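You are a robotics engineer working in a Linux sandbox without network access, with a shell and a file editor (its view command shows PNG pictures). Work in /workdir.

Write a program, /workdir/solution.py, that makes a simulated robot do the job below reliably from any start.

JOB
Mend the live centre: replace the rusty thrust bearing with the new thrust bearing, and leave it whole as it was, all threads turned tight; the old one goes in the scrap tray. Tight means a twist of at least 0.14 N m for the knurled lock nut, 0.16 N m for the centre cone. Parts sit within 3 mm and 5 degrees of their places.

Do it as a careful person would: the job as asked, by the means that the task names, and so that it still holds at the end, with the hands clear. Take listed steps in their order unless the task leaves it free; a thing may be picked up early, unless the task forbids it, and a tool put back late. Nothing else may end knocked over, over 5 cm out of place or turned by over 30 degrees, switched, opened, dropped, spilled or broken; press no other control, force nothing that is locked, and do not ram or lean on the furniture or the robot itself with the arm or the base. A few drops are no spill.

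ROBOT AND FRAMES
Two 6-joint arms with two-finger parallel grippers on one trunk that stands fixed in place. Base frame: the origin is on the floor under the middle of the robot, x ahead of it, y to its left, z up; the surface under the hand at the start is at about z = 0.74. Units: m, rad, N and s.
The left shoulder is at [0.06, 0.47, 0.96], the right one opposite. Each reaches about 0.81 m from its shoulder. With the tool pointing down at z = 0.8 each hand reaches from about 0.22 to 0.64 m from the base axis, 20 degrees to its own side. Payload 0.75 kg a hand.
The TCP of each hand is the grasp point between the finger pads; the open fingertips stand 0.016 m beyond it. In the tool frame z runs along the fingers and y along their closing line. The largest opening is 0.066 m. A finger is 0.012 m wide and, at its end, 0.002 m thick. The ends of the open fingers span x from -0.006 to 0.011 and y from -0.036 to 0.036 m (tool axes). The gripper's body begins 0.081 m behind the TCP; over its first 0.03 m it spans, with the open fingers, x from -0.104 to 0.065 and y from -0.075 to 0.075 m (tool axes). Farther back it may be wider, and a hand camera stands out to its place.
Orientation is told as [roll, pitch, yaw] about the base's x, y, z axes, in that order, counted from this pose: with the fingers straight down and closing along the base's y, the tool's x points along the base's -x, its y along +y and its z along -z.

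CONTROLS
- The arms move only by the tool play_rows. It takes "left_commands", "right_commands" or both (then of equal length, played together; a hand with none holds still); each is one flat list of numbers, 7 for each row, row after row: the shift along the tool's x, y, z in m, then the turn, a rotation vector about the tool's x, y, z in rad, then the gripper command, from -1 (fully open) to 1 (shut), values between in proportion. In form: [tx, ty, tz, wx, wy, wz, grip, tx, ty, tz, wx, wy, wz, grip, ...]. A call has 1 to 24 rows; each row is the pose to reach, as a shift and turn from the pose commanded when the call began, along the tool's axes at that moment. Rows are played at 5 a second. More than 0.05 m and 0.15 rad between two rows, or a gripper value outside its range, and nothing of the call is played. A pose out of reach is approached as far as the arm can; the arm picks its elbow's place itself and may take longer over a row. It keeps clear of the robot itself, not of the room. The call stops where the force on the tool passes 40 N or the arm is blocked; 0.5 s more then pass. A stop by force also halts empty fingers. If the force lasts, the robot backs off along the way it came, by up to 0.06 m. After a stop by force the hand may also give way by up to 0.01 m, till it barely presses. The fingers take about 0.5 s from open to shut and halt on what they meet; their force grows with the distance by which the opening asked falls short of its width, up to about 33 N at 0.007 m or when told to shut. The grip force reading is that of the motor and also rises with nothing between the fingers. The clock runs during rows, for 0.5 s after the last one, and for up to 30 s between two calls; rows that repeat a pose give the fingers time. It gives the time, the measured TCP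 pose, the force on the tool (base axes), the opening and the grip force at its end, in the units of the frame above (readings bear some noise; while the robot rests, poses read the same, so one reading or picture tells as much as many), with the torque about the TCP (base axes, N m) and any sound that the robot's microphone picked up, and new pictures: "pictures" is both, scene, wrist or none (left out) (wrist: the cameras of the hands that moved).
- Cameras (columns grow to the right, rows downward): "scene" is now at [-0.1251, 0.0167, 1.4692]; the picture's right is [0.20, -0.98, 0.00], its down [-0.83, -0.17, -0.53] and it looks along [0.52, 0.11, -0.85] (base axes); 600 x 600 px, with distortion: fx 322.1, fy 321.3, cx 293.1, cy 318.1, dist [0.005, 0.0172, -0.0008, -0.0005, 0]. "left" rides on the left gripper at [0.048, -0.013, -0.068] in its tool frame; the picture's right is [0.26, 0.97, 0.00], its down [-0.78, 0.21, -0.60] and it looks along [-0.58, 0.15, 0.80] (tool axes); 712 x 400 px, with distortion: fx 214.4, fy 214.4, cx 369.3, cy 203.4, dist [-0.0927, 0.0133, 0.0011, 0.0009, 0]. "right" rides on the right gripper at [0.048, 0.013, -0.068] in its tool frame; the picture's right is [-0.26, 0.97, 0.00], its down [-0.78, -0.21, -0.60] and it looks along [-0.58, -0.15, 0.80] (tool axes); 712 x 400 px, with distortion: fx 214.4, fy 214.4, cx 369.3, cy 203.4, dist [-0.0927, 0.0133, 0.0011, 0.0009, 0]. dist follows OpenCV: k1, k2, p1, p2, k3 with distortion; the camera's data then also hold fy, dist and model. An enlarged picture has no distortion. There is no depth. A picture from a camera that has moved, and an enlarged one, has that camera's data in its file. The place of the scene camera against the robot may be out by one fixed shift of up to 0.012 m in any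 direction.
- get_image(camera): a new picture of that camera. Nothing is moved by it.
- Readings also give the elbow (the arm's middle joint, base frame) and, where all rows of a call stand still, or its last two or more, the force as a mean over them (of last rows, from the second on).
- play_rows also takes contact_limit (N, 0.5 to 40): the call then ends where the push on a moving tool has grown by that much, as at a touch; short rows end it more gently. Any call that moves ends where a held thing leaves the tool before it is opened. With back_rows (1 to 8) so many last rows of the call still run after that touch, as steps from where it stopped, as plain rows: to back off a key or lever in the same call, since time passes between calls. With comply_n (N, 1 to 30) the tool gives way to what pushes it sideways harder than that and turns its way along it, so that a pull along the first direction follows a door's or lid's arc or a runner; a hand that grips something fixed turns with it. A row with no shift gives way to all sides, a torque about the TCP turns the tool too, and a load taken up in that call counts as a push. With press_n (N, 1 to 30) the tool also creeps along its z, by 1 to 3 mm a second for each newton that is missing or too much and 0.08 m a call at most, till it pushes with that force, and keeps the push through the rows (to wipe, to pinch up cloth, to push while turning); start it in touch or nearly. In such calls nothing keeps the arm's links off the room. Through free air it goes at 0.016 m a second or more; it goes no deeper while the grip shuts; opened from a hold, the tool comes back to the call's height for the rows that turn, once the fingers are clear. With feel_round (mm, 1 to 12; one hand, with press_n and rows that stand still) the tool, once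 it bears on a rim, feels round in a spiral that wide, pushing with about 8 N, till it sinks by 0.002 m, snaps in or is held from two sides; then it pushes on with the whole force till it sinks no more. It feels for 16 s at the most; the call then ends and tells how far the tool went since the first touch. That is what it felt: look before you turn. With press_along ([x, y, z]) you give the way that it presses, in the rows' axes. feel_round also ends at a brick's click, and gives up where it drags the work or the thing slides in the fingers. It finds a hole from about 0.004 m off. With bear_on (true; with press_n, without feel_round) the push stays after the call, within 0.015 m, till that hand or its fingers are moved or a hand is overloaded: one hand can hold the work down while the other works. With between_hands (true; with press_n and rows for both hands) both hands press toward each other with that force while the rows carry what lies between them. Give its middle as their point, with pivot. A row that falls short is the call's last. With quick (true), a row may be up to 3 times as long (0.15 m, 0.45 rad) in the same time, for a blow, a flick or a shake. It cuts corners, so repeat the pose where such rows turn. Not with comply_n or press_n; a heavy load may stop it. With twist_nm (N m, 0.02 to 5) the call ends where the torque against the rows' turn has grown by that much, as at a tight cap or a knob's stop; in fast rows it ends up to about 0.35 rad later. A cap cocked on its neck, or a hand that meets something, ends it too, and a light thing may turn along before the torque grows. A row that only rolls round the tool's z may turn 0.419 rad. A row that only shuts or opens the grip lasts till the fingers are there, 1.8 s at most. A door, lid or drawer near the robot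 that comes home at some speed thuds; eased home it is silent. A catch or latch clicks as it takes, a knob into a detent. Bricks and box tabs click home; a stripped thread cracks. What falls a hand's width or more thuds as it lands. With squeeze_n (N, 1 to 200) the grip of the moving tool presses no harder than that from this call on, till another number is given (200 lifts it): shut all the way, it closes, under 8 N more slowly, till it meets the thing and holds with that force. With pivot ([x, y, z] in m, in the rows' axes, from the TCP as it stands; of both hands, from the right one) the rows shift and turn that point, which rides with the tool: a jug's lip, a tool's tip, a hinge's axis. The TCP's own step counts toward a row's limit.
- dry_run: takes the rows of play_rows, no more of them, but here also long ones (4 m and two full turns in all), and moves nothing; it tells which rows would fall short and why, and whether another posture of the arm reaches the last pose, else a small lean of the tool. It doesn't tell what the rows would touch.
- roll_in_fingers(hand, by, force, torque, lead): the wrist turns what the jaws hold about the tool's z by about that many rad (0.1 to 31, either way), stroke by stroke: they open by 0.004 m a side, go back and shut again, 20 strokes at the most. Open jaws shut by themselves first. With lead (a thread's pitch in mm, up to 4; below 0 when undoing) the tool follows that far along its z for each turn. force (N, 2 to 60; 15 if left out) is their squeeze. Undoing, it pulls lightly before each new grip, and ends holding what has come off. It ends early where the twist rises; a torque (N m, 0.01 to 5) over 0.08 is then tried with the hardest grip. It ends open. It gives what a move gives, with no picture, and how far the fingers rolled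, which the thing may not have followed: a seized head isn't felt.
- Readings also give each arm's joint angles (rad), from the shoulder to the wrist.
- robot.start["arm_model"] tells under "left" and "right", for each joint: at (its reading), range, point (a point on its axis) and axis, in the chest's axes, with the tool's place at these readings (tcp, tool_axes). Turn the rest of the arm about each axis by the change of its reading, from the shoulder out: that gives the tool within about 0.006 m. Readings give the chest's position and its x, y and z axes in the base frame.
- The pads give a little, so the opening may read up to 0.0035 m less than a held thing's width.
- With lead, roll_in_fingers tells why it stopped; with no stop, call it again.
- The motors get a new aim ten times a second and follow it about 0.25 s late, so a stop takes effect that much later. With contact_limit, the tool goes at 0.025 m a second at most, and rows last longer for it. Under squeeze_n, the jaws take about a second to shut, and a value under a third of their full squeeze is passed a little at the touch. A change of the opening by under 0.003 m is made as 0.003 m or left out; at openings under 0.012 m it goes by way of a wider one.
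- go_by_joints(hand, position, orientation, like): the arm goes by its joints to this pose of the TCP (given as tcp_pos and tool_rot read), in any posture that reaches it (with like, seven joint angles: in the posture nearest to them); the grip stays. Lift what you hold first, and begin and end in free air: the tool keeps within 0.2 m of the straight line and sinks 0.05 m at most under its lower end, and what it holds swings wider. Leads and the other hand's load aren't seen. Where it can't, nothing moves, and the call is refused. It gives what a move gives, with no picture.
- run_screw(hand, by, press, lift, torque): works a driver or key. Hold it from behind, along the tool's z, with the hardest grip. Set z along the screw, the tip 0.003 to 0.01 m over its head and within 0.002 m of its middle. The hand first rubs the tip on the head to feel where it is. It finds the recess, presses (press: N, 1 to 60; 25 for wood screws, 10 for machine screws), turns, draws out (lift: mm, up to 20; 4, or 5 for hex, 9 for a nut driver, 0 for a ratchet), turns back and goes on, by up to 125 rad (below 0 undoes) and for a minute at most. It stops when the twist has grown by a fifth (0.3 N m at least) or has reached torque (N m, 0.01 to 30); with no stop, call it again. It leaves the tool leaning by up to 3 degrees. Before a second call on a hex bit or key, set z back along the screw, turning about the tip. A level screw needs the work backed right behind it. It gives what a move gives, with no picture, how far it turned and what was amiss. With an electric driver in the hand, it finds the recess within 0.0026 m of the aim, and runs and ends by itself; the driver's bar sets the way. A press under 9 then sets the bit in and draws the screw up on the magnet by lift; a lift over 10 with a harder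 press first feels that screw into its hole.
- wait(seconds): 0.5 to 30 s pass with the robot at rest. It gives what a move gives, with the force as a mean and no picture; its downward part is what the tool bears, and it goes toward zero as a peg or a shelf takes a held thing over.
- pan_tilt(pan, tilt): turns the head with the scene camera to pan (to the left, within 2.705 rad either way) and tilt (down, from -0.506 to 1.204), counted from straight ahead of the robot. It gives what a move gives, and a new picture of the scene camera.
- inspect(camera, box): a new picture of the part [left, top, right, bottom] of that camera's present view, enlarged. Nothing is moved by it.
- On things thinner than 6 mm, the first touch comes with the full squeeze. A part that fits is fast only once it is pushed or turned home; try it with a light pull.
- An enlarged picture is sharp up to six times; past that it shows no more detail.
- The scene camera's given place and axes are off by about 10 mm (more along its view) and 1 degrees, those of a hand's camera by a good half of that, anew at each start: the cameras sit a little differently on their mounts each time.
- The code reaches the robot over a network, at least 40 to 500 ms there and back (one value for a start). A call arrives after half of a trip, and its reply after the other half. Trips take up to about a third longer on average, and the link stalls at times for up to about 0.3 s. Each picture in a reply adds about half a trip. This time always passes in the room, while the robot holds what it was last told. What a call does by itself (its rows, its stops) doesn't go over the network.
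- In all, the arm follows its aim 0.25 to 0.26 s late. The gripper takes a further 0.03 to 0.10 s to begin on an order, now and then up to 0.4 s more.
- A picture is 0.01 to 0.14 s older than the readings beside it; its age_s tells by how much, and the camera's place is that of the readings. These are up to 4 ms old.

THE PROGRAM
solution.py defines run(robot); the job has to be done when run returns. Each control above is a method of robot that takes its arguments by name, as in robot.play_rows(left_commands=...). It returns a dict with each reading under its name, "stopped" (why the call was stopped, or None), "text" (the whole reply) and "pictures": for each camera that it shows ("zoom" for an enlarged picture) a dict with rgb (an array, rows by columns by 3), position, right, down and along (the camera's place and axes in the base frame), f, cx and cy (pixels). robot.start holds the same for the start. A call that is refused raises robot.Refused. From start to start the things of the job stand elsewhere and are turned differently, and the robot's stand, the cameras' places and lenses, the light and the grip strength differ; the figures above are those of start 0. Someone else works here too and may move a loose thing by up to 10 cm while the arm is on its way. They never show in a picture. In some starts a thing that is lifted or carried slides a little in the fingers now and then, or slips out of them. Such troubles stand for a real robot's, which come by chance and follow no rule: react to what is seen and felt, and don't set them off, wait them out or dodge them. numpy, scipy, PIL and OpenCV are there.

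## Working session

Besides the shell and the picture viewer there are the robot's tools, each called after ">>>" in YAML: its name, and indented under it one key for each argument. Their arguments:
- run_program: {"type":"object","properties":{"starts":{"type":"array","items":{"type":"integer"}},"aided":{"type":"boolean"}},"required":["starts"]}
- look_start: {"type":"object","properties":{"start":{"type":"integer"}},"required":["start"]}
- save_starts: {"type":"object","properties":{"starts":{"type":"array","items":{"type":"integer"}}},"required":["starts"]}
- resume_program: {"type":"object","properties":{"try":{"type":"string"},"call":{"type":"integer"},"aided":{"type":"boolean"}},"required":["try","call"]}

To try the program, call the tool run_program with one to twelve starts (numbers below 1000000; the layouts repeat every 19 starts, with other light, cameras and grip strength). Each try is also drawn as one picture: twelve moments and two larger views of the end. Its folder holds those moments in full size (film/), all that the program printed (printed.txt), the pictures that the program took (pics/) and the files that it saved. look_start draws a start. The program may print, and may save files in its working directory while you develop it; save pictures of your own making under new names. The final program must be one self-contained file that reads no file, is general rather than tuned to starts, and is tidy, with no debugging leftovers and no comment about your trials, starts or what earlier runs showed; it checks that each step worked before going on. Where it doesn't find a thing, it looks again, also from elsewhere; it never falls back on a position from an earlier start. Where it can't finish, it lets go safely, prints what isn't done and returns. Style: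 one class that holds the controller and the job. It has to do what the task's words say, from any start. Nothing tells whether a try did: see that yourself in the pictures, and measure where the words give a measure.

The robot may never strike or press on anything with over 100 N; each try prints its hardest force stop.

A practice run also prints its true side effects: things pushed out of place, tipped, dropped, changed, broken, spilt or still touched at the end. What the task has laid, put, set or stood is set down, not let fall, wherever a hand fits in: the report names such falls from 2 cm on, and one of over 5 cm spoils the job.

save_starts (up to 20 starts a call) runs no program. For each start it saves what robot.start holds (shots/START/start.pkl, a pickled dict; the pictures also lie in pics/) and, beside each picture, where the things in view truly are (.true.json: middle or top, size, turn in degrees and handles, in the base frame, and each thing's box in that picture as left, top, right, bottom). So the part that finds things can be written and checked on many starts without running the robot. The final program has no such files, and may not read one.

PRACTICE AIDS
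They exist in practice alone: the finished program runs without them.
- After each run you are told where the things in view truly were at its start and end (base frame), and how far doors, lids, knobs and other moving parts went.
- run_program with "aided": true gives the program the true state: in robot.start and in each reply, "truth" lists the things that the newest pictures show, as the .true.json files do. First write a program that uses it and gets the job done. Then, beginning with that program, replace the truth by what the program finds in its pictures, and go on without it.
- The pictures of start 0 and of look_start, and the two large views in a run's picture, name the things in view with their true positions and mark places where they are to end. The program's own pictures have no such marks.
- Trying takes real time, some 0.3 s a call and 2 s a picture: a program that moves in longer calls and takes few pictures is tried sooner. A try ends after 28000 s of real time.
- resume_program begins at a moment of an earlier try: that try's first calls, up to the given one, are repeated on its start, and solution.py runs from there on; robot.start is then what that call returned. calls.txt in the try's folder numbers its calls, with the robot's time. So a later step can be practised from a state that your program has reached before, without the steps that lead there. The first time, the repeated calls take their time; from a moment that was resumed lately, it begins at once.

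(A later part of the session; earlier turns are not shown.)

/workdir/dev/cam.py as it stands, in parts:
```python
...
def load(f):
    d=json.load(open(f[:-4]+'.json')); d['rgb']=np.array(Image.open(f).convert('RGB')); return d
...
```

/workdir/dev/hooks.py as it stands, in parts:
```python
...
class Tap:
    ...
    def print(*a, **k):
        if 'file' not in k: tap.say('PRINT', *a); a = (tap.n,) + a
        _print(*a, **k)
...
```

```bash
        """Where to put the held part by: on the parts tray, the tall cone well away, or else on the bare table."""
        hand, part, lean = self.held.hand, self.held.part, self.held.lean
        others = [place for other, place in self.places.items() if not self.on_spindle(other)] + [self.on_axis(0)]
        spots = [((-1 if part is CONE else 0.5) * apart(place, self.plate[:3, 3])
                  + 10 * max(0.075 - apart(others, place).min(), 0), place) for place in self.tray_spots(PARTS_TRAY, part)]
        spots += [(1.0, place) for place in self.free_spots(part, self.bare_spots, 0.03)]
        return self.plan(hand, part, spots, [lean])

    def plan_handover(self, taker):
        """Where to put the held part for a hand to take it up again upright."""
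        part = self.held.part
        obstacles = self.obstacles(part)
        spots = [(8 * max(apart(place, SHOULDERS[taker]) - 0.53, 0) + 8 * max(0.08 - apart(obstacles, place).min(), 0), place)
                 for place in self.free_spots(part, self.bare_spots, 0.02)]
        return self.plan(self.held.hand, part, spots, [self.held.lean])

    # ------------------------------------------------------------------ handling parts

    def held_place(self):
        return apply(self.tool(self.held.hand), self.held.pose[:3, 3])

    def carry_pose(self, place, yaw):
        """The tool's pose that holds the part upright at a place."""
        return frame(place, turn(UP * yaw)) @ inverse(self.held.pose)

    def grasp(self, hand, part, lean, squeeze=200):
        """Shut the fingers; tells whether they then hold something as wide as the part."""
        self.set_opening(hand, 0, squeeze)
        self.dbg('  grasp', part.name, self.opening(hand), part=part)
        if not -0.004 < self.opening(hand) - 2 * part.radius < 0.0015:
            self.set_opening(hand, 2 * part.radius + 0.018)
            return False
        origin = apply(inverse(self.tool(hand)), self.places.pop(part)) * [1, 0, 1]
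        self.held = SimpleNamespace(hand=hand, part=part, lean=lean, pose=frame(origin, upright(UP, 0, lean)[:3, :3].T))
        return True

    def release(self, margin=0.018):
        hand, part = self.held.hand, self.held.part
        self.places[part], self.held = self.held_place(), None
        self.set_opening(hand, 2 * part.radius + margin)

    def measure_hold(self):
        """Look how the part now sits in the fingers; gives how far it has moved there."""
        hand, part, before = self.held.hand, self.held.part, self.held.pose
        size = [2 * part.radius + 0.016] * 2 + [part.height - part.point + 0.008]
        view = self.look(hand, apply(self.tool(hand) @ before, box_corners(size) - UP * 0.004))
        view.pose = self.mount(hand)
        pose, score = fit_part(view, part, before, [0.006, 0.0005, 0.008, 0, 0, 0])
        tipped, better = fit_part(view, part, pose, [0.003, 0, 0.003, 0, 0.25, 0])
        self.dbg('  hold', part.name, (pose[:3, 3] * 1e3).round(1), round(score, 2), (tipped[:3, 3] * 1e3).round(1), round(better, 2), 'tip %.1f' % np.degrees(turn_vector(tipped[:3, :3] @ before[:3, :3].T)[1]), part=part, at=self.tool(hand) @ pose)
        if better > score + 0.04:
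            pose, score = tipped, better
        if score > 0.8 * GOOD_FIT:
            self.held.pose = pose
        return np.linalg.norm(self.held.pose[:2, 3] - before[:2, 3])

    def pick(self, way):
        """Take a part up from the bench, steering by the hand's camera."""
        if not way:
            raise RuntimeError('there is no way to reach the part')
        hand, part = way.hand, way.part
        self.dbg('pick', way.hand, part.name, way.place, 'yaw %.2f lean %.1f gap %.3f cost %.2f' % (way.yaw, way.lean, way.gap, way.cost))

        def pose_over(height):
            return grasp_pose(part, self.places[part] + UP * height, way.yaw, way.lean)

        def sight(span):
            if not self.see(hand, part, self.places[part], span) or apart(self.places[part], way.place) > 0.018:
                raise RuntimeError(f'the {part.name} is not where it was')

        self.make_ready(hand)
        self.set_opening(hand, 2 * part.radius + 0.018)
        above = max(0.035, part.height - part.hold + 0.03)
        self.places[part] = way.place
        self.travel(hand, pose_over(above))
        sight([0.02, 0.02, 0.006])
        self.hop(hand, self.offset(hand, self.within_reach(hand, pose_over(above))))
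        self.move(hand, pose_over(0.004), step=0.008)
        for attempt in range(6):
            sight([0.006, 0.006, 0.004])
            twist = self.offset(hand, pose_over(0))
            self.dbg('  pick', (twist[:3] * 1e3).round(1), np.degrees(twist[3:]).round(1))
            if np.abs(twist[:3]).max() < 0.001 + 0.0003 * attempt:
                break
            self.hop(hand, twist)
        if not self.grasp(hand, part, way.lean):
            raise RuntimeError(f'the fingers missed the {part.name}')
        self.move(hand, raised(self.tool(hand), 0.02 + 0.002 * part.weight), step=0.006)
        self.measure_hold()

    def check_tray(self, hand, tray, place):
        """Make sure, by its colour, that the tray is still there all round the place."""
        view = self.look(hand, apply(self.trays[tray], box_corners(tray.size)), margin=20)
        pixels = np.argwhere(ndimage.binary_opening(self.tint(view, tray.tint) > 1, iterations=2))[:, ::-1]
        rim = project(view, column(place, 0.022, TRAY_FLOOR))
        if len(pixels) < 100 or any(cv2.pointPolygonTest(cv2.convexHull(pixels.astype(np.float32)), tuple(point), False) < 0
                                    for point in rim):
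            raise RuntimeError(f'the {tray.name} is not where it was')

    def put_down(self, way):
        """Lower the held part till it touches, let it go and see that it lies there."""
        if not way:
            raise RuntimeError('there is no free place within reach')
        hand, part = way.hand, way.part
        self.dbg('put', way.hand, part.name, way.place, 'yaw %.2f lean %.1f gap %.3f cost %.2f' % (way.yaw, way.lean, way.gap, way.cost))
        goal = self.carry_pose(way.place, way.yaw)
        if way.lean != self.held.lean:
            goal = grasp_pose(part, way.place + UP * part.radius * abs(np.sin(way.lean - self.held.lean)), way.yaw, way.lean)
        self.travel(hand, raised(goal, 0.045))
        for tray, pose in self.trays.items():
            if within(pose, tray.size, way.place):
                self.check_tray(hand, tray, way.place)
        self.hop(hand, self.offset(hand, self.within_reach(hand, raised(goal, 0.035))))
        for push in (4, 5, 7):
            touched = self.move(hand, raised(goal, -0.014), step=0.004, contact_limit=push)
            height = -self.offset(hand, goal)[2]
            self.dbg('  down', touched, round(height, 4), part=part)
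            if height < 0.007:
                break
        else:
            raise RuntimeError(f'the {part.name} met something on its way down')
        self.release(0.01)
        self.move(hand, raised(self.tool(hand), 0.025), step=0.008)
        if not self.see(hand, part, self.resting(self.places[part]), [0.02, 0.02, 0.004]):
            del self.places[part]

    def take(self, hand, part):
        """Get a part into a hand, held nearly upright; what lies out of easy reach is first brought nearer."""
        if self.held and self.held.hand == hand:
            return
        for _ in range(3):
            if not self.held:
                spots = [(0, self.resting(self.where(part)))]
                way = self.plan(hand, part, spots, SMALL_LEANS)
                if way and way.gap > 0.005:
                    self.pick(way)
                    return
                ways = [way for arm in SHOULDERS if (way := self.plan(arm, part, spots, LEANS))]
                self.pick(min(ways, key=lambda way: way.cost + 0.15 * (way.hand != hand), default=None))
            self.put_down(self.plan_handover(hand))
        raise RuntimeError(f'the {part.name} could not be brought within reach')

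    # ------------------------------------------------------------------ work at the spindle

    def spindle_pose(self, part, twist, height=None):
        """The left tool's pose for gripping a part on the spindle; a threaded one is gripped on the tool's axis."""
        place = self.on_axis(self.places[part][2] if height is None else height)
        return grasp_pose(part, place, self.yaw_at('left', place, twist), 0, 0.0005 if part.thread else 0.003)

    def reach_down(self, part, twist):
        """Lower the open fingers round a part on the spindle."""
        self.make_ready('left')
        goal = self.spindle_pose(part, twist)
        over = raised(goal, self.travel_height() - goal[2, 3])
        self.travel('left', over)
        self.set_opening('left', 2 * part.radius + 0.02)
        self.align(over, 0.002)
        self.move('left', raised(goal, 0.002), step=0.01)

    def grasp_on_spindle(self, part, twist, squeeze=200):
        for extra in (0, 0.0015, 0.003):
            self.align(raised(self.spindle_pose(part, twist), extra), 0.001)
            if self.grasp('left', part, 0, squeeze):
                return
        raise RuntimeError(f'the fingers missed the {part.name} on the spindle')

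    def unscrew(self, part):
        """Turn a part off its thread, stroke by stroke; it ends in the fingers."""
        height = self.places[part][2]
        gain = PITCH * WRIST_TURN / np.pi
        self.reach_down(part, -WRIST_TURN)
        for _ in range(int(part.thread / gain) + 6):
            self.grasp_on_spindle(part, -WRIST_TURN)
            self.spin('left', self.wrist_angle('left') - WRIST_TURN, rise=gain, pace=0.35)
            height += gain
            if height > part.seat + part.thread:
                start = self.tool('left')
                self.move('left', raised(start, 0.018 + 0.002 * part.weight), step=0.004, contact_limit=4 + part.weight)
                self.dbg('  pull', round(self.tool('left')[2, 3] - start[2, 3], 4), part=part)
                if self.tool('left')[2, 3] > start[2, 3] + 0.006:
                    return
            self.release()
            self.places[part] = self.on_axis(min(height, part.seat + part.thread))
            self.spin('left', self.wrist_angle('left') + WRIST_TURN)
        raise RuntimeError(f'the {part.name} does not come loose')

    def lift_off(self, part):
        """Take the topmost part off the spindle; it ends in the left hand."""
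        if part.thread:
            self.unscrew(part)
        else:
            self.reach_down(part, 0)
            self.grasp_on_spindle(part, 0)
        for pull in (8, 10, 12, 14):
            missing = SPINDLE_TOP + 0.012 - self.held_place()[2]
            if missing < 0.006:
                self.measure_hold()
                return
            self.move('left', raised(self.tool('left'), missing), step=0.006, contact_limit=pull + part.weight)
        raise RuntimeError(f'the {part.name} sticks on the spindle')

    def slip_on(self, part):
        """Lower the held part over the spindle, down to its seat or to the start of its thread."""
        rest = part.seat + part.thread
        yaw = self.yaw_at('left', self.plate[:3, 3])
        self.travel('left', self.carry_pose(self.on_axis(SPINDLE_TOP + 0.014), yaw))
        for _ in range(4):
            self.measure_hold()
            self.align(self.carry_pose(self.on_axis(SPINDLE_TOP + 0.006), yaw))
            if self.measure_hold() > 0.001:
                continue
            for push in (5, 6, 8, 10, 12):
                self.move('left', self.carry_pose(self.on_axis(rest - 0.006), yaw), step=0.004, contact_limit=push)
                self.locate('left')
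                self.measure_hold()
                height = self.held_place()[2]
                self.dbg('  pushed', push, round(height, 4), part=part)
                if height < rest + 0.002:
                    self.release()
                    self.places[part] = self.on_axis(rest)
                    return
                if height > SPINDLE_TOP - 0.003:
                    break
            self.rise('left')
        raise RuntimeError(f'the {part.name} does not go onto the spindle')

    def twist_on_tool(self):
        """The torque against a clockwise turn of the left tool."""
        return -np.dot(self.state['left_ft_torque'], self.reading['left'][:3, 2])

    def tighten(self, idle):
        """Turn on in small steps with the hardest grip; tells whether the twist rose far enough over its idle value."""
        self.set_opening('left', 0)
        twists = []
        for _ in range(22):
            self.play_rows('left', [[0, 0, 0, 0, 0, 0.012]] * 2)
            twists.append(self.twist_on_tool() - idle)
            if len(twists) >= 3 and np.mean(twists[-3:]) > TIGHT:
                break
        self.dbg('  tighten', round(idle, 2), np.round(twists, 2))
        return np.mean(twists[-3:]) > TIGHT or np.mean(twists[-8:]) > BARELY_TIGHT

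    def screw_down(self, part):
        """Run a part down its thread, stroke by stroke, and tighten it."""
        gain = PITCH * WRIST_TURN / np.pi
        idle = [0.03]
        for _ in range(int(part.thread / gain) + 7):
            self.spin('left', self.wrist_angle('left') - WRIST_TURN)
            height = self.places[part][2]
            self.grasp_on_spindle(part, WRIST_TURN, squeeze=0.33 / part.radius)
            self.shift('left', np.r_[-0.002 * UP, 0, 0, 0])
            stopped = self.spin('left', self.wrist_angle('left') + WRIST_TURN - 0.1, -gain, pace=0.35, twist_nm=0.1)
            self.dbg('  stroke', stopped, round(self.twist_on_tool(), 2), self.wrist_angle('left'), part=part)
            tight = False
            if stopped:
                self.locate('left')
                found, score = self.look_at_part('left', part, self.on_axis(part.seat + part.thread / 2), [0, 0, part.thread])
                tight = (found[2] if score > GOOD_FIT else height) < part.seat + 0.0025 and self.tighten(np.median(idle))
            else:
                idle.append(self.twist_on_tool())
                height -= gain
            self.release()
            self.places[part] = self.on_axis(max(height, part.seat))
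            if tight:
                return
        raise RuntimeError(f'the {part.name} does not come tight')

    # ------------------------------------------------------------------ the job

    def prepare(self):
        """Find the live centre and all round it."""
        self.lenses['scene'].update(self.call('pan_tilt', pan=0.2, tilt=0.92)['pictures']['scene'], rgb=None)
        if not any(self.find_plate(view) for view in self.lookouts()):
            raise RuntimeError('the live centre was not found')
        self.make_ready('left')
        self.places = {part: self.on_axis(part.seat) for part in (RUSTY, SPACER, BALL, NUT, CONE)}
        self.survey()
        self.where(NEW)

    def take_off(self, part):
        if self.on_spindle(part):
            self.lift_off(part)
            self.put_down(self.plan_resting())

    def scrap(self, part):
        if self.on_spindle(part):
            self.lift_off(part)
        for _ in range(3):
            if not self.held and within(self.trays[SCRAP_TRAY], SCRAP_TRAY.size, self.where(part)):
                return
            centre = self.trays[SCRAP_TRAY][:3, 3]
            spots = [(8 * apart(place, centre), place) for place in self.tray_spots(SCRAP_TRAY, part)]
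            ways = [way for hand in SHOULDERS if (way := self.plan(hand, part, spots, LEANS[:-1], margin=0.01))]
            way = min(ways, key=lambda way: way.cost + 0.5 * (way.hand == 'right'), default=None)
            if way:
                self.take(way.hand, part)
            self.put_down(way)
        raise RuntimeError(f'the {part.name} is not in the scrap tray')

    def fit(self, part):
        if not self.on_spindle(part):
            self.take('left', part)
            self.slip_on(part)
        elif self.places[part][2] > part.seat + part.thread + 0.002:
            self.reach_down(part, 0)
            self.grasp_on_spindle(part, 0)
            self.slip_on(part)
        elif part.thread:
            self.reach_down(part, WRIST_TURN)
        if part.thread:
            self.screw_down(part)
        if not self.see_on_spindle(part, part.seat - 0.004, part.seat + 0.012) or self.places[part][2] > part.seat + 0.002:
            raise RuntimeError(f'the {part.name} is not seen on its seat')
        self.places[part] = self.on_axis(part.seat)

    def let_go(self):
        """Leave what is held in a safe place: on the spindle if it is on it, or else on the bench."""
        if self.held and apart(self.held_place(), self.plate[:3, 3]) < 0.01 and self.held_place()[2] < SPINDLE_TOP - 0.004:
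            self.release()
        if self.held:
            self.survey()
            self.put_down(self.plan_resting())

    def recover(self, part):
        """After a failed step: free the hands, and look where the part and all else now are."""
        self.let_go()
        if part in self.places and apart(self.places[part], self.plate[:3, 3]) < 0.025:
            self.make_ready('left')
            self.set_opening('left', FULL_OPENING)
            self.travel('left', upright(self.on_axis(self.travel_height()), self.yaw_at('left', self.plate[:3, 3])))
            if not self.see_on_spindle(part, part.seat - 0.002, SPINDLE_TOP):
                del self.places[part]
        self.survey()

    def persist(self, step, part):
        for attempt in range(5):
            try:
                self.dbg('STEP', step.__name__, part.name, attempt)
                if attempt:
                    self.recover(part)
                return step(part)
            except RuntimeError as trouble:
                print(f'Trouble: {trouble}.')
        raise RuntimeError('the step failed five times')

    def mend(self):
        steps = [(self.take_off, part) for part in (CONE, NUT, BALL, SPACER)] + [(self.scrap, RUSTY)]
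        steps += [(self.fit, part) for part in (NEW, SPACER, BALL, NUT, CONE)]
        try:
            self.prepare()
            while steps:
                self.persist(*steps[0])
                steps.pop(0)
        except RuntimeError as trouble:
            print(f'Stopped: {trouble}. Not done:', ', '.join(f'{step.__name__} {part.name}' for step, part in steps))
        try:
            self.let_go()
            for hand in SHOULDERS:
                self.park(hand)
        except RuntimeError as trouble:
            print(f'The hands could not be cleared: {trouble}.')


def run(robot):
    LiveCentreRepair(robot).mend()
E
python3 - <<'E'
s=open('/workdir/dev/part1.py').read()
s=s.replace('''def bearing(origin''','''def within(pose, size, place):
    """Whether a place lies over a rectangle."""
    return bool((np.abs(apply(inverse(pose), place)[:2]) < np.array(size[:2]) / 2).all())


def bearing(origin''')
open('/workdir/dev/part1.py','w').write(s)
E
cat dev/part1.py dev/part2.py dev/part3.py > dev/core.py; rm dev/part?.py
cat > dev/hooks.py <<'E'

# ---- dev only
import pickle, time, traceback
np.set_printoptions(precision=4, suppress=True, linewidth=200)
PARTS = {p.name: p for p in (NEW, RUSTY, SPACER, BALL, NUT, CONE)}; TRAYS = {t.name: t for t in (PARTS_TRAY, SCRAP_TRAY)}
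def pack(j):
    d = {k: v for k, v in j.__dict__.items() if k not in ('robot', 'state', 'dbg')}
    d['places'] = {p.name: v for p, v in j.places.items()}; d['trays'] = {t.name: v for t, v in j.trays.items()}
    d['held'] = j.held and dict(j.held.__dict__, part=j.held.part.name)
    return d
def unpack_job(d):
    j = LiveCentreRepair.__new__(LiveCentreRepair); j.__dict__.update(d)
    j.places = {PARTS[k]: v for k, v in d.get('places', {}).items()}; j.trays = {TRAYS[k]: v for k, v in d.get('trays', {}).items()}
    j.held = d.get('held') and SimpleNamespace(**dict(d['held'], part=PARTS[d['held']['part']]))
    return j
class Tap:
    def __init__(s, robot):
        s._r = robot; s.start = robot.start; s.Refused = robot.Refused; s.log = []; s.n = 0; s.truth = {}; s.job = None; s.seen = {}
        s.rec('start', {}, robot.start)
    def rec(s, name, kw, r):
        d = {k: v for k, v in r.items() if k not in ('pictures', 'text')}
        d['cams'] = {c: {k: v for k, v in p.items() if k != 'rgb'} for c, p in (r.get('pictures') or {}).items()}
        if s.job is not None:
            d['job'] = pickle.loads(pickle.dumps(pack(s.job)))
            if s.log and 'job' in s.log[-1][3]:
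                for k in ('model', 'lenses', 'nominal_mount', 'white'): d['job'][k] = s.log[-1][3]['job'][k] if s.n > 12 and len(s.log) > 12 else d['job'][k]
        s.log.append((s.n, name, kw, d))
        for t in r.get('truth') or []:
            if 'centre' in t: s.truth[t['name']] = t; s.seen[t['name']] = s.n
        for l in (r.get('text') or '').split('\n'):
            if any(w in l.lower() for w in ('sound', 'heard', 'thud', 'crack', 'click', 'micro')): s.say('SOUND', l[:100])
    def say(s, *a):
        s.out = getattr(s, 'out', None) or open('dbg.txt', 'w'); print(s.n, *a, file=s.out, flush=True)
    def save(s):
        pickle.dump(s.log, open('log.pkl', 'wb'))
    def __getattr__(s, name):
        if name == 'out': raise AttributeError
        def f(**kw):
            r = getattr(s._r, name)(**kw); s.n += 1; s.rec(name, kw, r)
            if r.get('stopped') and 'asked' not in r['stopped']: s.say(name, 'STOPPED', str(r['stopped'])[:110])
            return r
        return f
def dbg(j, *a, part=None, at=None):
    tap = j.robot; extra = ''
    if not isinstance(tap, Tap): return print(*a)
    name = part and part.name.replace('new ', '')
    if name in tap.truth and tap.seen.get(name, -9) >= tap.n - (0 if at is not None else 1) and 'centre cone' in tap.truth:
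        t = tap.truth[name]; tap.__dict__.setdefault('axis', np.array(tap.truth['centre cone']['centre']) * [1, 1, 0] if tap.n < 150 else j.plate[:3, 3] * [1, 1, 0])
        c = np.array(t['centre']) - tap.axis + j.plate[:3, 3] * [1, 1, 0]
        extra = 'TRUE z %.4f tilt %s' % (c[2] - part.height / 2, t['tilt'])
        if at is not None: extra += ' err %s' % ((apply(at, UP * part.height / 2) - c) * 1e3).round(1)
    if a[0] == 'STEP': extra += ' t %.0f real %.0f' % (j.state['t'], time.time() - T0)
    tap.say(*a, extra)
LiveCentreRepair.dbg = dbg
T0 = time.time()
_print = print
def main(robot, go):
    global print
    tap = Tap(robot)
    if 'SNAP' in globals():
        import base64
        d = pickle.loads(base64.b64decode(SNAP)); state = d.pop('full_state'); tap.n = d.pop('n0'); tap.truth.update(d.pop('truth0'))
        j = unpack_job(d); j.robot = tap; j.state = state; tap.log[0] = (tap.n,) + tap.log[0][1:]
        j.reading = {h: j.read_pose(h) for h in j.reading}
    else: j = LiveCentreRepair(tap)
    tap.job = j
    def print(*a, **k):
        if 'file' not in k: tap.say('PRINT', *a); a = (tap.n,) + a
        _print(*a, **k)
    try: go(j, tap); tap.say('END t %.0f real %.0f' % (j.state['t'], time.time() - T0))
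    except Exception: tap.say(traceback.format_exc()); raise
    finally: tap.save()
def go(j, tap): j.mend()
def run(robot): main(robot, go)
E
printf '#!/bin/bash\ncat /workdir/dev/core.py /workdir/dev/hooks.py $1 > /workdir/solution.py\n' > dev/mk.sh; dev/mk.sh; python3 -c "import solution"; python3 -m pyflakes dev/core.py 2>&1 | head; df -h /workdir | tail -1; du -sh runs
```

```text
python3.13: No module named pyflakes
/dev/vda        252G  1.9G   80G   3% /
362M	runs
```

>>> run_program:
  starts: [0,3,7,10]
  aided: true

```text
start 0: the program ran to its end; ended at 811 s after 669 calls; force stops 2, the hardest at 44 N; side effects: none; picture: runs/021_start0/film.png
truly, at the start (base frame, m): thrust bearing middle [0.309, 0.144, 0.747], turned 104.0 degrees; centre cone middle [0.43, 0.13, 0.865], turned -90.0 degrees; scrap tray top [0.423, -0.107, 0.744], turned 67.0 degrees; scrap tray middle [0.423, -0.107, 0.755], turned 67.0 degrees; green parts tray middle [0.43, 0.355, 0.746], turned -90.0 degrees
truly, at the end (base frame, m): thrust bearing middle [0.309, 0.144, 0.747], turned 104.0 degrees; centre cone middle [0.43, 0.13, 0.87], turned 11.0 degrees; scrap tray top [0.423, -0.107, 0.744], turned 67.0 degrees; green parts tray middle [0.43, 0.355, 0.746], turned -90.0 degrees
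77 Trouble: the centre cone sticks on the spindle.
103 Trouble: stopped in row 7 (left hand): the force on the tool passed its limit at 40 N (the readings are from after the stop); the commanded pose is now the measured one.
104 Trouble: the centre cone slipped out of the fingers.
150 Trouble: the fingers missed the knurled lock nut on the spindle.
184 Trouble: the fingers missed the sealed ball bearing on the spindle.
221 Trouble: the fingers missed the brass spacer on the spindle.
253 Trouble: the hand could not be brought into line with the spindle.
362 Trouble: the right arm could not be calibrated.
464 Trouble: the right arm could not be calibrated.
566 Trouble: the right arm could not be calibrated.
668 Trouble: the right arm could not be calibrated.
668 Stopped: the step failed five times. Not done: scrap rusty thrust bearing, fit new thrust bearing, fit brass spacer, fit sealed ball bearing, fit knurled lock nut, fit centre cone

start 3: the program ran to its end; ended at 805 s after 569 calls; force stops 1, the hardest at 42 N; side effects: none; picture: runs/021_start3/film.png
truly, at the start (base frame, m): thrust bearing middle [0.546, 0.111, 0.747], turned 99.0 degrees; centre cone middle [0.48, 0.18, 0.865], turned -90.0 degrees; scrap tray top [0.451, -0.072, 0.744], turned 47.0 degrees; scrap tray middle [0.451, -0.072, 0.755], turned 47.0 degrees; green parts tray middle [0.48, 0.405, 0.746], turned -90.0 degrees
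truly, at the end (base frame, m): thrust bearing middle [0.546, 0.111, 0.747], turned 99.0 degrees; brass spacer middle [0.429, 0.469, 0.751], turned -56.0 degrees; sealed ball bearing middle [0.431, 0.344, 0.749], turned -106.0 degrees; knurled lock nut middle [0.427, 0.408, 0.751], turned -127.0 degrees; centre cone middle [0.523, 0.409, 0.796], turned -40.0 degrees; rusty thrust bearing middle [0.325, -0.01, 0.747], turned -122.0 degrees; scrap tray top [0.451, -0.072, 0.744], turned 47.0 degrees; green parts tray middle [0.48, 0.405, 0.746], turned -90.0 degrees
71 Trouble: the centre cone sticks on the spindle.
95 Trouble: stopped in row 19 (left hand): the force on the tool passed its limit at 42 N (the readings are from after the stop); the commanded pose is now the measured one.
328 Trouble: the right arm could not be calibrated.
388 Trouble: the right arm could not be calibrated.
448 Trouble: the right arm could not be calibrated.
508 Trouble: the right arm could not be calibrated.
568 Trouble: the right arm could not be calibrated.
568 Stopped: the step failed five times. Not done: scrap rusty thrust bearing, fit new thrust bearing, fit brass spacer, fit sealed ball bearing, fit knurled lock nut, fit centre cone

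start 7: the program ran to its end; ended at 789 s after 589 calls; force stops 0; side effects: none; picture: runs/021_start7/film.png
truly, at the start (base frame, m): thrust bearing middle [0.324, -0.084, 0.747], turned 8.0 degrees; centre cone middle [0.38, 0.13, 0.865], turned -90.0 degrees; scrap tray top [0.46, -0.14, 0.744], turned -90.0 degrees; scrap tray middle [0.46, -0.14, 0.755], turned -90.0 degrees; green parts tray middle [0.38, 0.355, 0.746], turned -90.0 degrees
truly, at the end (base frame, m): thrust bearing middle [0.38, 0.13, 0.831], turned 26.0 degrees; brass spacer middle [0.421, 0.357, 0.751], turned -46.0 degrees; sealed ball bearing middle [0.412, 0.318, 0.749], turned -28.0 degrees; knurled lock nut middle [0.375, 0.295, 0.751], turned 103.0 degrees; centre cone middle [0.375, 0.417, 0.796], turned -101.0 degrees; rusty thrust bearing middle [0.461, -0.136, 0.751], turned -173.0 degrees; scrap tray top [0.46, -0.14, 0.744], turned -90.0 degrees; scrap tray middle [0.46, -0.14, 0.755], turned -90.0 degrees; green parts tray middle [0.38, 0.355, 0.746], turned -90.0 degrees; leaflet middle [0.7, 0.11, 0.873], turned -90.0 degrees
162 Trouble: the sealed ball bearing slipped out of the fingers.
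310 Trouble: the new thrust bearing is not seen on its seat.
324 Trouble: the new thrust bearing is not seen on its seat.
402 Trouble: the new thrust bearing was not found.
494 Trouble: the new thrust bearing was not found.
586 Trouble: the new thrust bearing was not found.
586 Stopped: the step failed five times. Not done: fit new thrust bearing, fit brass spacer, fit sealed ball bearing, fit knurled lock nut, fit centre cone

start 10: the program ran to its end; ended at 184 s after 118 calls; force stops 3, the hardest at 40 N; side effects: none; picture: runs/021_start10/film.png
truly, at the start (base frame, m): thrust bearing middle [0.597, -0.028, 0.747], turned -42.0 degrees; centre cone middle [0.48, 0.08, 0.865], turned -90.0 degrees; scrap tray top [0.448, -0.077, 0.744], turned -58.0 degrees; scrap tray middle [0.448, -0.077, 0.755], turned -58.0 degrees
truly, at the end (base frame, m): thrust bearing middle [0.597, -0.028, 0.747], turned -42.0 degrees; centre cone middle [0.48, 0.08, 0.87], turned 112.0 degrees; scrap tray top [0.448, -0.077, 0.744], turned -58.0 degrees; green parts tray middle [0.48, 0.305, 0.746], turned -90.0 degrees
83 Trouble: the centre cone sticks on the spindle.
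111 Trouble: stopped in row 7 (left hand): the force on the tool passed its limit at 40 N (the readings are from after the stop); the commanded pose is now the measured one.
112 Trouble: stopped in row 7 (left hand): the force on the tool passed its limit at 40 N (the readings are from after the stop); the commanded pose is now the measured one.
113 Trouble: stopped in row 6 (left hand): the force on the tool passed its limit at 40 N (the readings are from after the stop); the commanded pose is now the measured one.
114 Trouble: the centre cone slipped out of the fingers.
114 Stopped: the step failed five times. Not done: take_off centre cone, take_off knurled lock nut, take_off sealed ball bearing, take_off brass spacer, scrap rusty thrust bearing, fit new thrust bearing, fit brass spacer, fit sealed ball bearing, fit knurled lock nut, fit centre cone
```

```bash
cd /workdir; grep -v locate runs/021_start0/dbg.txt | head -64 | cut -c1-170; tail -1 runs/021_start0/dbg.txt; cat > dev/calls.py <<'E'
#!/usr/bin/env python3
import sys,pickle,numpy as np
np.set_printoptions(precision=1,suppress=True,linewidth=200)
L=pickle.load(open(f'/workdir/runs/{sys.argv[1]}/log.pkl','rb')); a,b=int(sys.argv[2]),int(sys.argv[3])
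for n,name,kw,d in L:
    if a<=n<=b and name=='play_rows':
        h='left' if 'left_commands' in kw else 'right'; c=np.reshape(kw[h+'_commands'],(-1,7))
        print(n,h[0],len(c),c[-1,:3]*1e3,np.degrees(c[-1,3:6]),'g%.1f'%c[-1,6],{k[:7]:round(v,2) for k,v in kw.items() if 'comm' not in k},'->',np.array(d[h+'_tcp_pos'])*1e3,np.degrees(d[h+'_tool_rot'][:2]),'F',np.array(d[h+'_force']),'Tz',d[h+'_ft_torque'][2],'w',d[h+'_gripper_width'],'j6',d[h+'_joint angles'][6],(d['stopped'] or '')[8:18])
E
chmod +x dev/calls.py; dev/calls.py 021_start0 58 104
```

```text
12 mount left [-1.4474 -3.6154 -1.5446] [ 0.0292  0.3062 -0.2027] 102 
26 joints left [-0.   0.3 -0.2] [ 0.3  0.  -0.2 -0.6  0.6 -0.2] [0.427  0.1294] cost 1 [3, 3, 3, 3, 3, 3] 
29 leaflet [0.6003 0.1378] -0.17 0.56 
29 tray parts tray [0.4283 0.3547 3.1378] 0.0013 
29 tray scrap tray [ 0.4193 -0.1077  1.1527] 0.0015 
32 see scene new thrust bearing [0.3061 0.1449 0.74  ] score 0.48 warm -0.03 TRUE z 0.7395 tilt 0 err [0.1 1.5 0.5]
32 STEP take_off centre cone 0  t 41 real 42
37   align [-5.3 -2.2  7.7] [-2.1 -0.6 -0.1] 
39   align [ 2.3 -1.   0.8] [-0.3 -0.5 -0. ] 
41   align [-0.9  1.  -0.4] [ 0.2  0.1 -0. ] 
43   align [-0.6 -0.2 -2.1] [0.2 0.2 0.1] 
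45   align [0.5 1.  0.2] [-0.   0.1  0. ] 
47   grasp centre cone 0.0409 TRUE z 0.8130 tilt 0
51   align [-1.   2.1 -1.6] [-0.1  0.2  0.1] 
53   align [ 1.7 -0.5  1.4] [-0.2 -0.2  0.5] 
55   align [-0.2  0.1  0.1] [-0.  -0.1 -0.3] 
57   grasp centre cone 0.0418 TRUE z 0.8150 tilt 0
61   align [-0.8  0.9 -0.3] [ 0.1  0.2 -0.2] 
63   align [ 0.1 -0.7  0.3] [-0.1 -0.1  0.3] 
65   grasp centre cone 0.0403 TRUE z 0.8160 tilt 0
69   align [-0.6 -0.5  0.4] [ 0.  -0.  -0.8] 
70   grasp centre cone 0.0416 TRUE z 0.8170 tilt 0
73   pull 0.0063 TRUE z 0.8240 tilt 0
77 PRINT Trouble: the centre cone sticks on the spindle.
77 STEP take_off centre cone 1  t 125 real 105
85 see left centre cone [0.427  0.1294 0.8181] score 0.43 warm -0.01 TRUE z 0.8180 tilt 0 err [0.  0.  0.1]
88 leaflet [0.6003 0.1378] -0.17 0.56 
89 see scene new thrust bearing [0.3061 0.1448 0.74  ] score 0.48 warm -0.03 TRUE z 0.7395 tilt 0 err [0.1 1.4 0.5]
89 tray parts tray [ 0.4283  0.3546 -0.0038] 0.0013 
89 tray scrap tray [ 0.4193 -0.1078  1.1496] 0.0014 
94   align [-5.  -3.4  7.5] [-2.  -1.  -0.7] 
96   align [ 0.  -0.3  2.6] [-0.1 -0.3 -0. ] 
98   align [-0.7  0.5 -2.7] [-0.1 -0.2  0.3] 
100   align [0.2 0.4 0.9] [ 0.   0.2 -0.3] 
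102   grasp centre cone 0.0403 TRUE z 0.8180 tilt 0
103 play_rows STOPPED stopped in row 7 (left hand): the force on the tool passed its limit at 40 N (the readings are from after the 
103 PRINT Trouble: stopped in row 7 (left hand): the force on the tool passed its limit at 40 N (the readings are from after the stop); the commanded pose is now the meas
103 STEP take_off centre cone 2  t 162 real 132
104 play_rows STOPPED stopped in row 6 (left hand): the force on the tool passed its limit at 44 N (the readings are from after the 
104 PRINT Trouble: the centre cone slipped out of the fingers.
104 STEP take_off centre cone 3  t 164 real 133
110 leaflet [0.6003 0.1378] -0.17 0.56 
111 see scene new thrust bearing [0.3061 0.1448 0.74  ] score 0.48 warm -0.03 TRUE z 0.7395 tilt 0 err [0.1 1.4 0.5]
112 see scene centre cone [0.4398 0.1754 0.751 ] score 0.10 warm -0.04 TRUE z 0.8180 tilt 0 err [ 12.9  46.1 -67. ]
112 tray parts tray [0.4284 0.3547 3.1392] 0.0013 
112 tray scrap tray [ 0.4192 -0.1077  1.1525] 0.0015 
112 STEP take_off knurled lock nut 0  t 173 real 142
117   align [-28.9 -27.    2.9] [-2.5  0.2 -3.7] 
119   align [5.4 4.7 1.5] [-0.3  0.3  1.7] 
121   align [ 7.2  5.1 -0.9] [ 0.2 -0.8 -0. ] 
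123   align [4.6 4.7 1.3] [ 0.  -0.4  1. ] 
125   align [4.7 4.8 0.6] [0.1 0.2 0.6] 
127   align [2.9 3.5 3.2] [ 0.3 -0.7  0.3] 
129   align [0.6 1.  0.3] [-0.1 -0.1  0.2] 
131   align [ 0.8  0.5 -3.3] [-0.   0.1  0. ] 
133   align [-0.3 -1.5  1.6] [-0. -0.  0.] 
135   align [0.2 0.3 0.5] [-0.2 -0.2  0.3] 
137   grasp knurled lock nut 0.0418 
139   align [-0.1  0.3  1.8] [-0.2 -0.1  0. ] 
141   align [-0.1  0.5 -1.1] [ 0.3  0.2 -0.1] 
143   grasp knurled lock nut 0.0418 
145   align [-0.9  0.6  0.5] [ 0.4  0.4 -0. ] 
147   align [-0.4  0.2 -0.4] [ 0.  -0.  -0.1] 
149   grasp knurled lock nut 0.0418 
669 END t 811 real 603
58 l 16 [ 0.   0.  -1.3] [   0.     0.  -314.8] g1.0 {} -> [429.  129.  850.2] [0.3 0.8] F [ 1.6 -0.9  0.7] Tz -0.02 w 0.0418 j6 2.74 
59 l 2 [0. 0. 0.] [0. 0. 0.] g-0.8 {'squeeze': 200} -> [429.2 128.8 850.1] [0.3 0.9] F [ 4.2 -3.7 -0.4] Tz -0.05 w 0.0596 j6 2.749 
60 l 14 [ 0.  0. -0.] [  0.    0.  315.1] g-0.8 {} -> [429.1 128.1 851. ] [1.  0.4] F [ 1.8 -1.  -0.6] Tz 0.01 w 0.0596 j6 -2.744 
62 l 11 [-3.3 -3.5  9.2] [ 0.5 -1.   0.3] g-0.8 {} -> [428.  129.9 850.6] [1.  0.1] F [-0.5  0.9  1.7] Tz 0.04 w 0.0596 j6 -2.756 
64 l 1 [ 2.5  3.  -9. ] [-0.5  0.9 -0.2] g-0.8 {} -> [428.4 129.7 850.3] [1.  0.2] F [ 1.5 -1.9 -0.5] Tz -0.03 w 0.0596 j6 -2.756 
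65 l 2 [0. 0. 0.] [0. 0. 0.] g1.0 {'squeeze': 200} -> [428.6 128.6 850.2] [1.1 0.3] F [-0.5  0.4 -0.7] Tz -0.01 w 0.0403 j6 -2.754 
66 l 16 [ 0.   0.  -1.3] [   0.     0.  -315.4] g1.0 {} -> [428.9 129.1 851.5] [0.3 0.9] F [0.4 0.  2.5] Tz -0.05 w 0.0403 j6 2.737 
67 l 2 [0. 0. 0.] [0. 0. 0.] g-0.8 {'squeeze': 200} -> [428.8 129.  851.6] [0.6 1. ] F [ 2.1 -1.2  0.1] Tz -0.01 w 0.0592 j6 2.744 
68 l 14 [ 0.  0. -0.] [  0.    0.  314.8] g-0.8 {} -> [428.9 129.5 851.8] [1.  0.2] F [ 2.4 -1.9 -0.5] Tz -0.02 w 0.0592 j6 -2.735 
70 l 2 [0. 0. 0.] [0. 0. 0.] g1.0 {'squeeze': 200} -> [428.5 128.9 851.8] [1.  0.2] F [ 2.4 -2.1  1.7] Tz -0.03 w 0.0416 j6 -2.738 
71 l 16 [ 0.   0.  -1.3] [   0.     0.  -314.4] g1.0 {} -> [428.8 129.2 852.6] [0.5 0.8] F [ 0.1  0.1 -0.9] Tz -0.02 w 0.0416 j6 2.738 
72 l 1 [ 2.5 -1.1 -7.2] [ 0.3  0.8 -0.1] g1.0 {} -> [428.6 129.4 853.1] [0.6 0.7] F [ 0.5 -1.5 -0.3] Tz 0.02 w 0.0416 j6 2.749 
73 l 10 [  0.6  -0.1 -29.8] [ 0.1  0.2 -0. ] g1.0 {'contact': 9} -> [428.2 129.7 858.9] [0.9 0. ] F [ 2.  -2.2 -1.9] Tz -0.01 w 0.0416 j6 2.749 in row 7 (
74 l 14 [ -1.    0.6 -67.9] [ 0.  -0.  -0.2] g1.0 {'contact': 13} -> [427.8 129.9 863.4] [ 1.2 -0.6] F [ 2.8 -3.3 -2.3] Tz 0.0 w 0.0416 j6 2.749 in row 8 (
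75 l 13 [ -1.5   0.9 -63.4] [ 0. -0.  0.] g1.0 {'contact': 15} -> [427.7 130.3 871.8] [ 1.2 -0.5] F [ 1.  -1.3 -2.2] Tz 0.01 w 0.0416 j6 2.749 in row 8 (
76 l 12 [ -1.2   0.8 -55. ] [ 0. -0.  0.] g1.0 {'contact': 17} -> [427.6 130.4 876.7] [ 1.2 -0.9] F [ 4.  -4.2 -2.9] Tz -0.01 w 0.0416 j6 2.751 in row 9 (
77 l 11 [ -1.5   0.7 -50.1] [ 0. -0.  0.] g1.0 {'contact': 19} -> [425.9 132.6 909.7] [ 1.4 -1.5] F [ 6.3 -5.  -9.7] Tz -0.02 w 0.0416 j6 2.751 
78 l 1 [-1.6  1.   9.1] [-0.5 -0.9  0.3] g1.0 {} -> [425.6 133.2 912.2] [ 1.6 -1.8] F [-0.5  0.5 -5.6] Tz 0.02 w 0.0416 j6 2.751 
79 l 2 [0. 0. 0.] [0. 0. 0.] g-0.8 {'squeeze': 200} -> [425.7 133.2 913. ] [ 1.5 -1.6] F [ 5.3 -4.8  0. ] Tz -0.01 w 0.0596 j6 2.751 
80 l 2 [0. 0. 0.] [0. 0. 0.] g-1.0 {'squeeze': 200} -> [425.  133.8 913.9] [ 1.6 -1.9] F [-0.7  1.3 -2.8] Tz 0.0 w 0.0655 j6 2.751 
81 l 9 [  -3.     1.3 -105.4] [ 0.4  0.9 -0.3] g-1.0 {} -> [ 425.3  134.1 1016.1] [ 1.3 -1.2] F [ 0.5 -0.9 -1.7] Tz -0.03 w 0.0655 j6 2.751 
82 l 7 [ 0.  0. -0.] [  0.    0.  157.6] g-1.0 {} -> [ 425.8  134.3 1020. ] [-0.8  1.1] F [ 4.7 -5.5  2. ] Tz -0.03 w 0.0655 j6 0.009 
83 l 3 [-5.  -3.1 10.7] [-0.2 -1.6  1.5] g-1.0 {} -> [ 428.4  129.1 1008.7] [-0.7 -0.3] F [ 6.9 -6.3  1.4] Tz -0.01 w 0.0655 j6 -0.014 
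86 l 18 [349.4 182.3 -70.4] [ -0.   -1.3 -51.8] g-1.0 {} -> [ 300.1  503.1 1073.5] [-2.9 -1.4] F [3.7 1.  0.9] Tz 0.0 w 0.0655 j6 -0.037 
90 l 7 [ 0.  0. -0.] [  0.    0.  155.4] g-1.0 {} -> [ 299.   503.9 1073.6] [3.2 0. ] F [2.8 0.4 1.5] Tz 0.04 w 0.0655 j6 -2.751 
91 l 19 [-90.9 380.1 149.1] [ 3.4 -2.9 52.5] g-1.0 {} -> [433.2 133.  945.5] [-0.6 -1.4] F [-4.5  4.1 -1.2] Tz 0.04 w 0.0655 j6 -2.742 
92 l 1 [-0.7 -1.5 -3.8] [-0.3  0.4 -0.5] g-1.0 {} -> [432.8 133.1 945.9] [-0.6 -1.5] F [ 2.6 -2.4  1.2] Tz 0.01 w 0.0655 j6 -2.742 
93 l 2 [0. 0. 0.] [0. 0. 0.] g-0.9 {'squeeze': 200} -> [432.9 132.7 945.8] [-0.5 -1.5] F [ 3.4 -2.7  0.9] Tz -0.03 w 0.0615 j6 -2.742 
95 l 11 [-4.2  2.6  1.8] [-1.   0.7  0.8] g-0.9 {} -> [427.9 129.5 951. ] [ 1.  -0.1] F [ 0.1 -0.6  2.6] Tz 0.02 w 0.0615 j6 -2.749 
97 l 12 [ 0.1  1.7 95.4] [0.1 0.3 0.2] g-0.9 {} -> [429.  128.7 856. ] [0.9 0. ] F [0.8 0.  2.1] Tz 0.02 w 0.0615 j6 -2.756 
99 l 11 [ 0.1 -2.4  2.7] [-0.   0.2 -0.6] g-0.9 {} -> [428.2 128.8 852.5] [0.9 0.4] F [0.2 0.1 1.7] Tz 0.04 w 0.0615 j6 -2.74 
101 l 1 [ 2.5  3.  -9. ] [-0.5  0.9 -0.2] g-0.9 {} -> [428.5 129.1 852.4] [0.8 0.5] F [-0.9  0.1 -1.1] Tz -0.01 w 0.0615 j6 -2.74 
102 l 2 [0. 0. 0.] [0. 0. 0.] g1.0 {'squeeze': 200} -> [428.4 129.  852.5] [0.8 0.5] F [ 0.  -0.4 -0.8] Tz 0.01 w 0.0403 j6 -2.74 
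103 l 16 [ 0.   0.  -1.3] [   0.     0.  -314.6] g1.0 {} -> [438.1 155.4 852.2] [-1.3  0.9] F [-0.3  2.7  1.5] Tz -0.13 w 0.0279 j6 -1.23 in row 7 (
104 l 8 [  1.4   0.7 -87. ] [-1.  -0.3  0.2] g1.0 {} -> [444.1 164.9 861. ] [-1.4  1.8] F [1.7 1.8 5.5] Tz -0.04 w 0.0 j6 -1.21 in row 6 (
```

```bash
cd /workdir; dev/calls.py 021_start3 66 71; dev/calls.py 021_start3 90 104;  dev/calls.py 021_start10 77 84; dev/calls.py 021_start10 108 114; grep -v -e locate -e align runs/021_start3/dbg.txt | sed -n 8,30p | cut -c1-150
```

```text
66 l 1 [ 2.5 -0.9 -7.3] [0.3 0.8 0.2] g1.0 {} -> [482.  182.6 852.7] [-2.4 -2.9] F [-4.1  3.3 -4.6] Tz 0.0 w 0.0418 j6 2.747 
67 l 10 [  0.4  -0.1 -29.8] [0.1 0.2 0.1] g1.0 {'contact': 9} -> [481.9 182.6 858.7] [-2.4 -3.3] F [ 1.6 -0.3 -1. ] Tz 0.0 w 0.0418 j6 2.751 in row 7 (
68 l 14 [ -0.9   0.6 -67.5] [-0.  0. -0.] g1.0 {'contact': 13} -> [481.  183.5 865.9] [-2.1 -4.2] F [ 4.5 -2.1 -1.8] Tz -0.05 w 0.0418 j6 2.751 in row 8 (
69 l 13 [ -1.8   0.7 -60.3] [ 0. -0.  0.] g1.0 {'contact': 15} -> [481.4 182.9 871.8] [-2.1 -4.3] F [ 1.4 -1.6 -1.9] Tz -0.05 w 0.0418 j6 2.752 in row 8 (
70 l 12 [ -1.7   0.6 -54.4] [ 0. -0.  0.] g1.0 {'contact': 17} -> [480.1 184.4 903.2] [-1.5 -5.5] F [ 5.7 -2.2 -9.9] Tz 0.01 w 0.0418 j6 2.745 
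71 l 6 [ -1.2   0.6 -23. ] [ 0. -0.  0.] g1.0 {'contact': 19} -> [476.3 181.1 927.8] [-1.3 -5.7] F [ 1.7 -2.2 -7.5] Tz -0.04 w 0.0418 j6 2.745 
94 l 7 [ 0.  0. -0.] [  0.    0.  158.5] g-0.6 {} -> [ 295.4  506.5 1078.5] [-2.7  2.1] F [3.9 1.3 1.7] Tz -0.01 w 0.0517 j6 -2.74 
95 l 19 [ -0.2 369.9 182.4] [ 0.8 -3.1 41.5] g-0.6 {} -> [468.7 213.  888.2] [-4.5 -5.7] F [ 1.8 -0.2  6.4] Tz -0.17 w 0.0514 j6 -2.824 in row 19 
96 l 2 [0. 0. 0.] [0. 0. 0.] g-1.0 {'squeeze': 200} -> [469.9 216.8 888.2] [-4.7 -5.9] F [-3.7  4.4  2.3] Tz -0.2 w 0.0654 j6 -2.827 
97 l 4 [ -0.6   0.4 -30.6] [-0.3  1.   0.3] g-1.0 {} -> [470.6 210.4 906.6] [-4.7 -5.7] F [ 0.6  1.  -3.1] Tz -0.03 w 0.0659 j6 -2.812 
98 l 8 [ 0.  0. -0.] [   0.     0.  -161.1] g-1.0 {} -> [470.5 209.  910.2] [2.5 6.3] F [ 7.9 -4.9 -0.6] Tz -0.01 w 0.0659 j6 -0.005 
99 l 4 [-26.4 -15.1  11.1] [-1.3 -4.   1.2] g-1.0 {} -> [481.8 185.1 906.6] [3.6 1.5] F [-6.1  5.1  0. ] Tz 0.02 w 0.0659 j6 0.019 
102 l 19 [ 337.4  170.2 -167.1] [  0.4  -0.8 -42.1] g-1.0 {} -> [ 300.6  504.8 1084.9] [ 2.3 -1.4] F [ 0.   0.  -3.5] Tz 0.0 w 0.0659 j6 0.005 
77 l 10 [  0.4  -0.3 -30. ] [ 0.3  0.7 -0. ] g1.0 {'contact': 9} -> [480.4  81.9 868.2] [ 1.  -0.8] F [-2.2  2.6 -3.1] Tz -0.01 w 0.0403 j6 2.756 in row 8 (
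78 l 1 [-2.9  1.4  4.2] [-0.3 -0.8 -0. ] g1.0 {} -> [480.1  82.3 863.4] [ 1.  -0.8] F [ 7.2 -7.4 -0.8] Tz -0.01 w 0.0403 j6 2.756 
79 l 14 [ -3.4   1.2 -65.2] [ 1.6  3.5 -0. ] g1.0 {'contact': 13} -> [480.5  82.  859.6] [ 0.9 -0.3] F [ 14.2 -12.5   1.5] Tz 0.0 w 0.0403 j6 2.754 in row 6 (
80 l 15 [ -1.6   0.4 -74.9] [ 1.5  3.1 -0.1] g1.0 {'contact': 15} -> [479.7  82.8 860.4] [ 0.8 -0.3] F [11.4 -9.8  3.7] Tz 0.0 w 0.0403 j6 2.756 in row 7 (
81 l 1 [ 3.1 -1.4 -4.2] [ 0.4  0.7 -0. ] g1.0 {} -> [479.7  82.8 860.3] [0.5 0.4] F [ 9.1 -8.8  1.8] Tz -0.02 w 0.0403 j6 2.756 
82 l 15 [  0.4  -0.6 -75.1] [ 1.3  2.8 -0. ] g1.0 {'contact': 17} -> [479.2  83.2 863.6] [0.5 0.1] F [ 2.5 -2.3 -1.8] Tz 0.02 w 0.0403 j6 2.756 in row 8 (
83 l 14 [ -0.4  -0.4 -70.8] [ 1.   2.1 -0. ] g1.0 {'contact': 19} -> [479.3  83.1 865. ] [0.6 0.1] F [ 7.9 -7.8 -1.9] Tz -0.02 w 0.0403 j6 2.756 in row 8 (
84 l 1 [-2.5  1.2 10. ] [-0.5 -0.9  0.2] g1.0 {} -> [480.   82.8 859.8] [0.4 1.1] F [ 9.9 -9.5  3.2] Tz -0.05 w 0.0403 j6 2.754 
109 l 1 [  1.7   3.  -10.1] [-0.5  0.9 -0.1] g-0.9 {} -> [480.6  82.6 853.8] [ 0.1 -1.4] F [ 4.4 -4.3  0. ] Tz -0.01 w 0.0619 j6 -2.709 
110 l 2 [0. 0. 0.] [0. 0. 0.] g1.0 {'squeeze': 200} -> [480.9  82.7 853.4] [ 0.1 -1.2] F [ 0.3  0.5 -0.4] Tz -0.04 w 0.0415 j6 -2.707 
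111 l 16 [ 0.   0.  -1.3] [   0.     0.  -312.7] g1.0 {} -> [489.  102.7 853.7] [-3.1  1.1] F [-0.5  0.2  1.5] Tz -0.01 w 0.0312 j6 -1.244 in row 7 (
112 l 8 [  3.3  -6.3 -83.3] [-3.9 -1.1 -0.1] g1.0 {} -> [487. 107. 859.] [-3.9  1.6] F [ 3.3 -4.4 -2.4] Tz 0.03 w 0.031 j6 -1.216 in row 7 (
113 l 7 [  3.7  -6.9 -78. ] [-3.3 -1.  -0.1] g1.0 {} -> [485.9 108.9 862.3] [-4.2  2. ] F [ 3.4 -3.6 -0.6] Tz -0.02 w 0.031 j6 -1.182 in row 6 (
114 l 7 [  4.2  -7.2 -74.6] [-3.2 -1.1 -0.1] g1.0 {} -> [482.6 121.1 872. ] [-7.   3.5] F [-1.6  1.9 -0.2] Tz 0.0 w 0.0 j6 -1.185 in row 7 (
46   grasp centre cone 0.0405 TRUE z 0.8130 tilt 0
51   grasp centre cone 0.0418 TRUE z 0.8150 tilt 0
59   grasp centre cone 0.0406 TRUE z 0.8160 tilt 0
64   grasp centre cone 0.0418 TRUE z 0.8170 tilt 0
67   pull 0.0069 TRUE z 0.8250 tilt 0
71 PRINT Trouble: the centre cone sticks on the spindle.
71 STEP take_off centre cone 1  t 115 real 98
75 leaflet [0.6548 0.0333] 0.24 0.6 
76 see scene new thrust bearing [0.5472 0.1013 0.74  ] score 0.37 warm -0.02 TRUE z 0.7395 tilt 0 err [1.  0.2 0.5]
76 tray parts tray [ 0.4815  0.3958 -0.0033] 0.0011 
76 tray scrap tray [ 0.4511 -0.0813  0.8314] 0.0009 
76 put left centre cone [0.5285 0.3956 0.744 ] yaw -0.16 lean 0.0 gap 0.026 cost -0.23 
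83   down True 0.0015 TRUE z 0.7450 tilt 2
87 see left centre cone [0.5259 0.3968 0.745 ] score 0.43 warm -0.04 TRUE z 0.7440 tilt 0 err [ 3.7 -2.4  1. ]
91 leaflet [0.6548 0.0333] 0.24 0.61 
92 see scene new thrust bearing [0.5472 0.1013 0.74  ] score 0.39 warm -0.01 TRUE z 0.7395 tilt 0 err [1.  0.2 0.5]
93 see scene centre cone [0.5235 0.3985 0.744 ] score 0.37 warm -0.07 TRUE z 0.7440 tilt 0 err [ 1.4 -0.6  0. ]
93 tray parts tray [ 0.4811  0.396  -0.0003] 0.0011 
93 tray scrap tray [ 0.451  -0.0813  0.8321] 0.0008 
93 STEP take_off knurled lock nut 0  t 148 real 131
95 play_rows STOPPED stopped in row 19 (left hand): the force on the tool passed its limit at 42 N (the readings are from after the
95 PRINT Trouble: stopped in row 19 (left hand): the force on the tool passed its limit at 42 N (the readings are from after the stop); the commanded 
95 STEP take_off knurled lock nut 1  t 156 real 134
```

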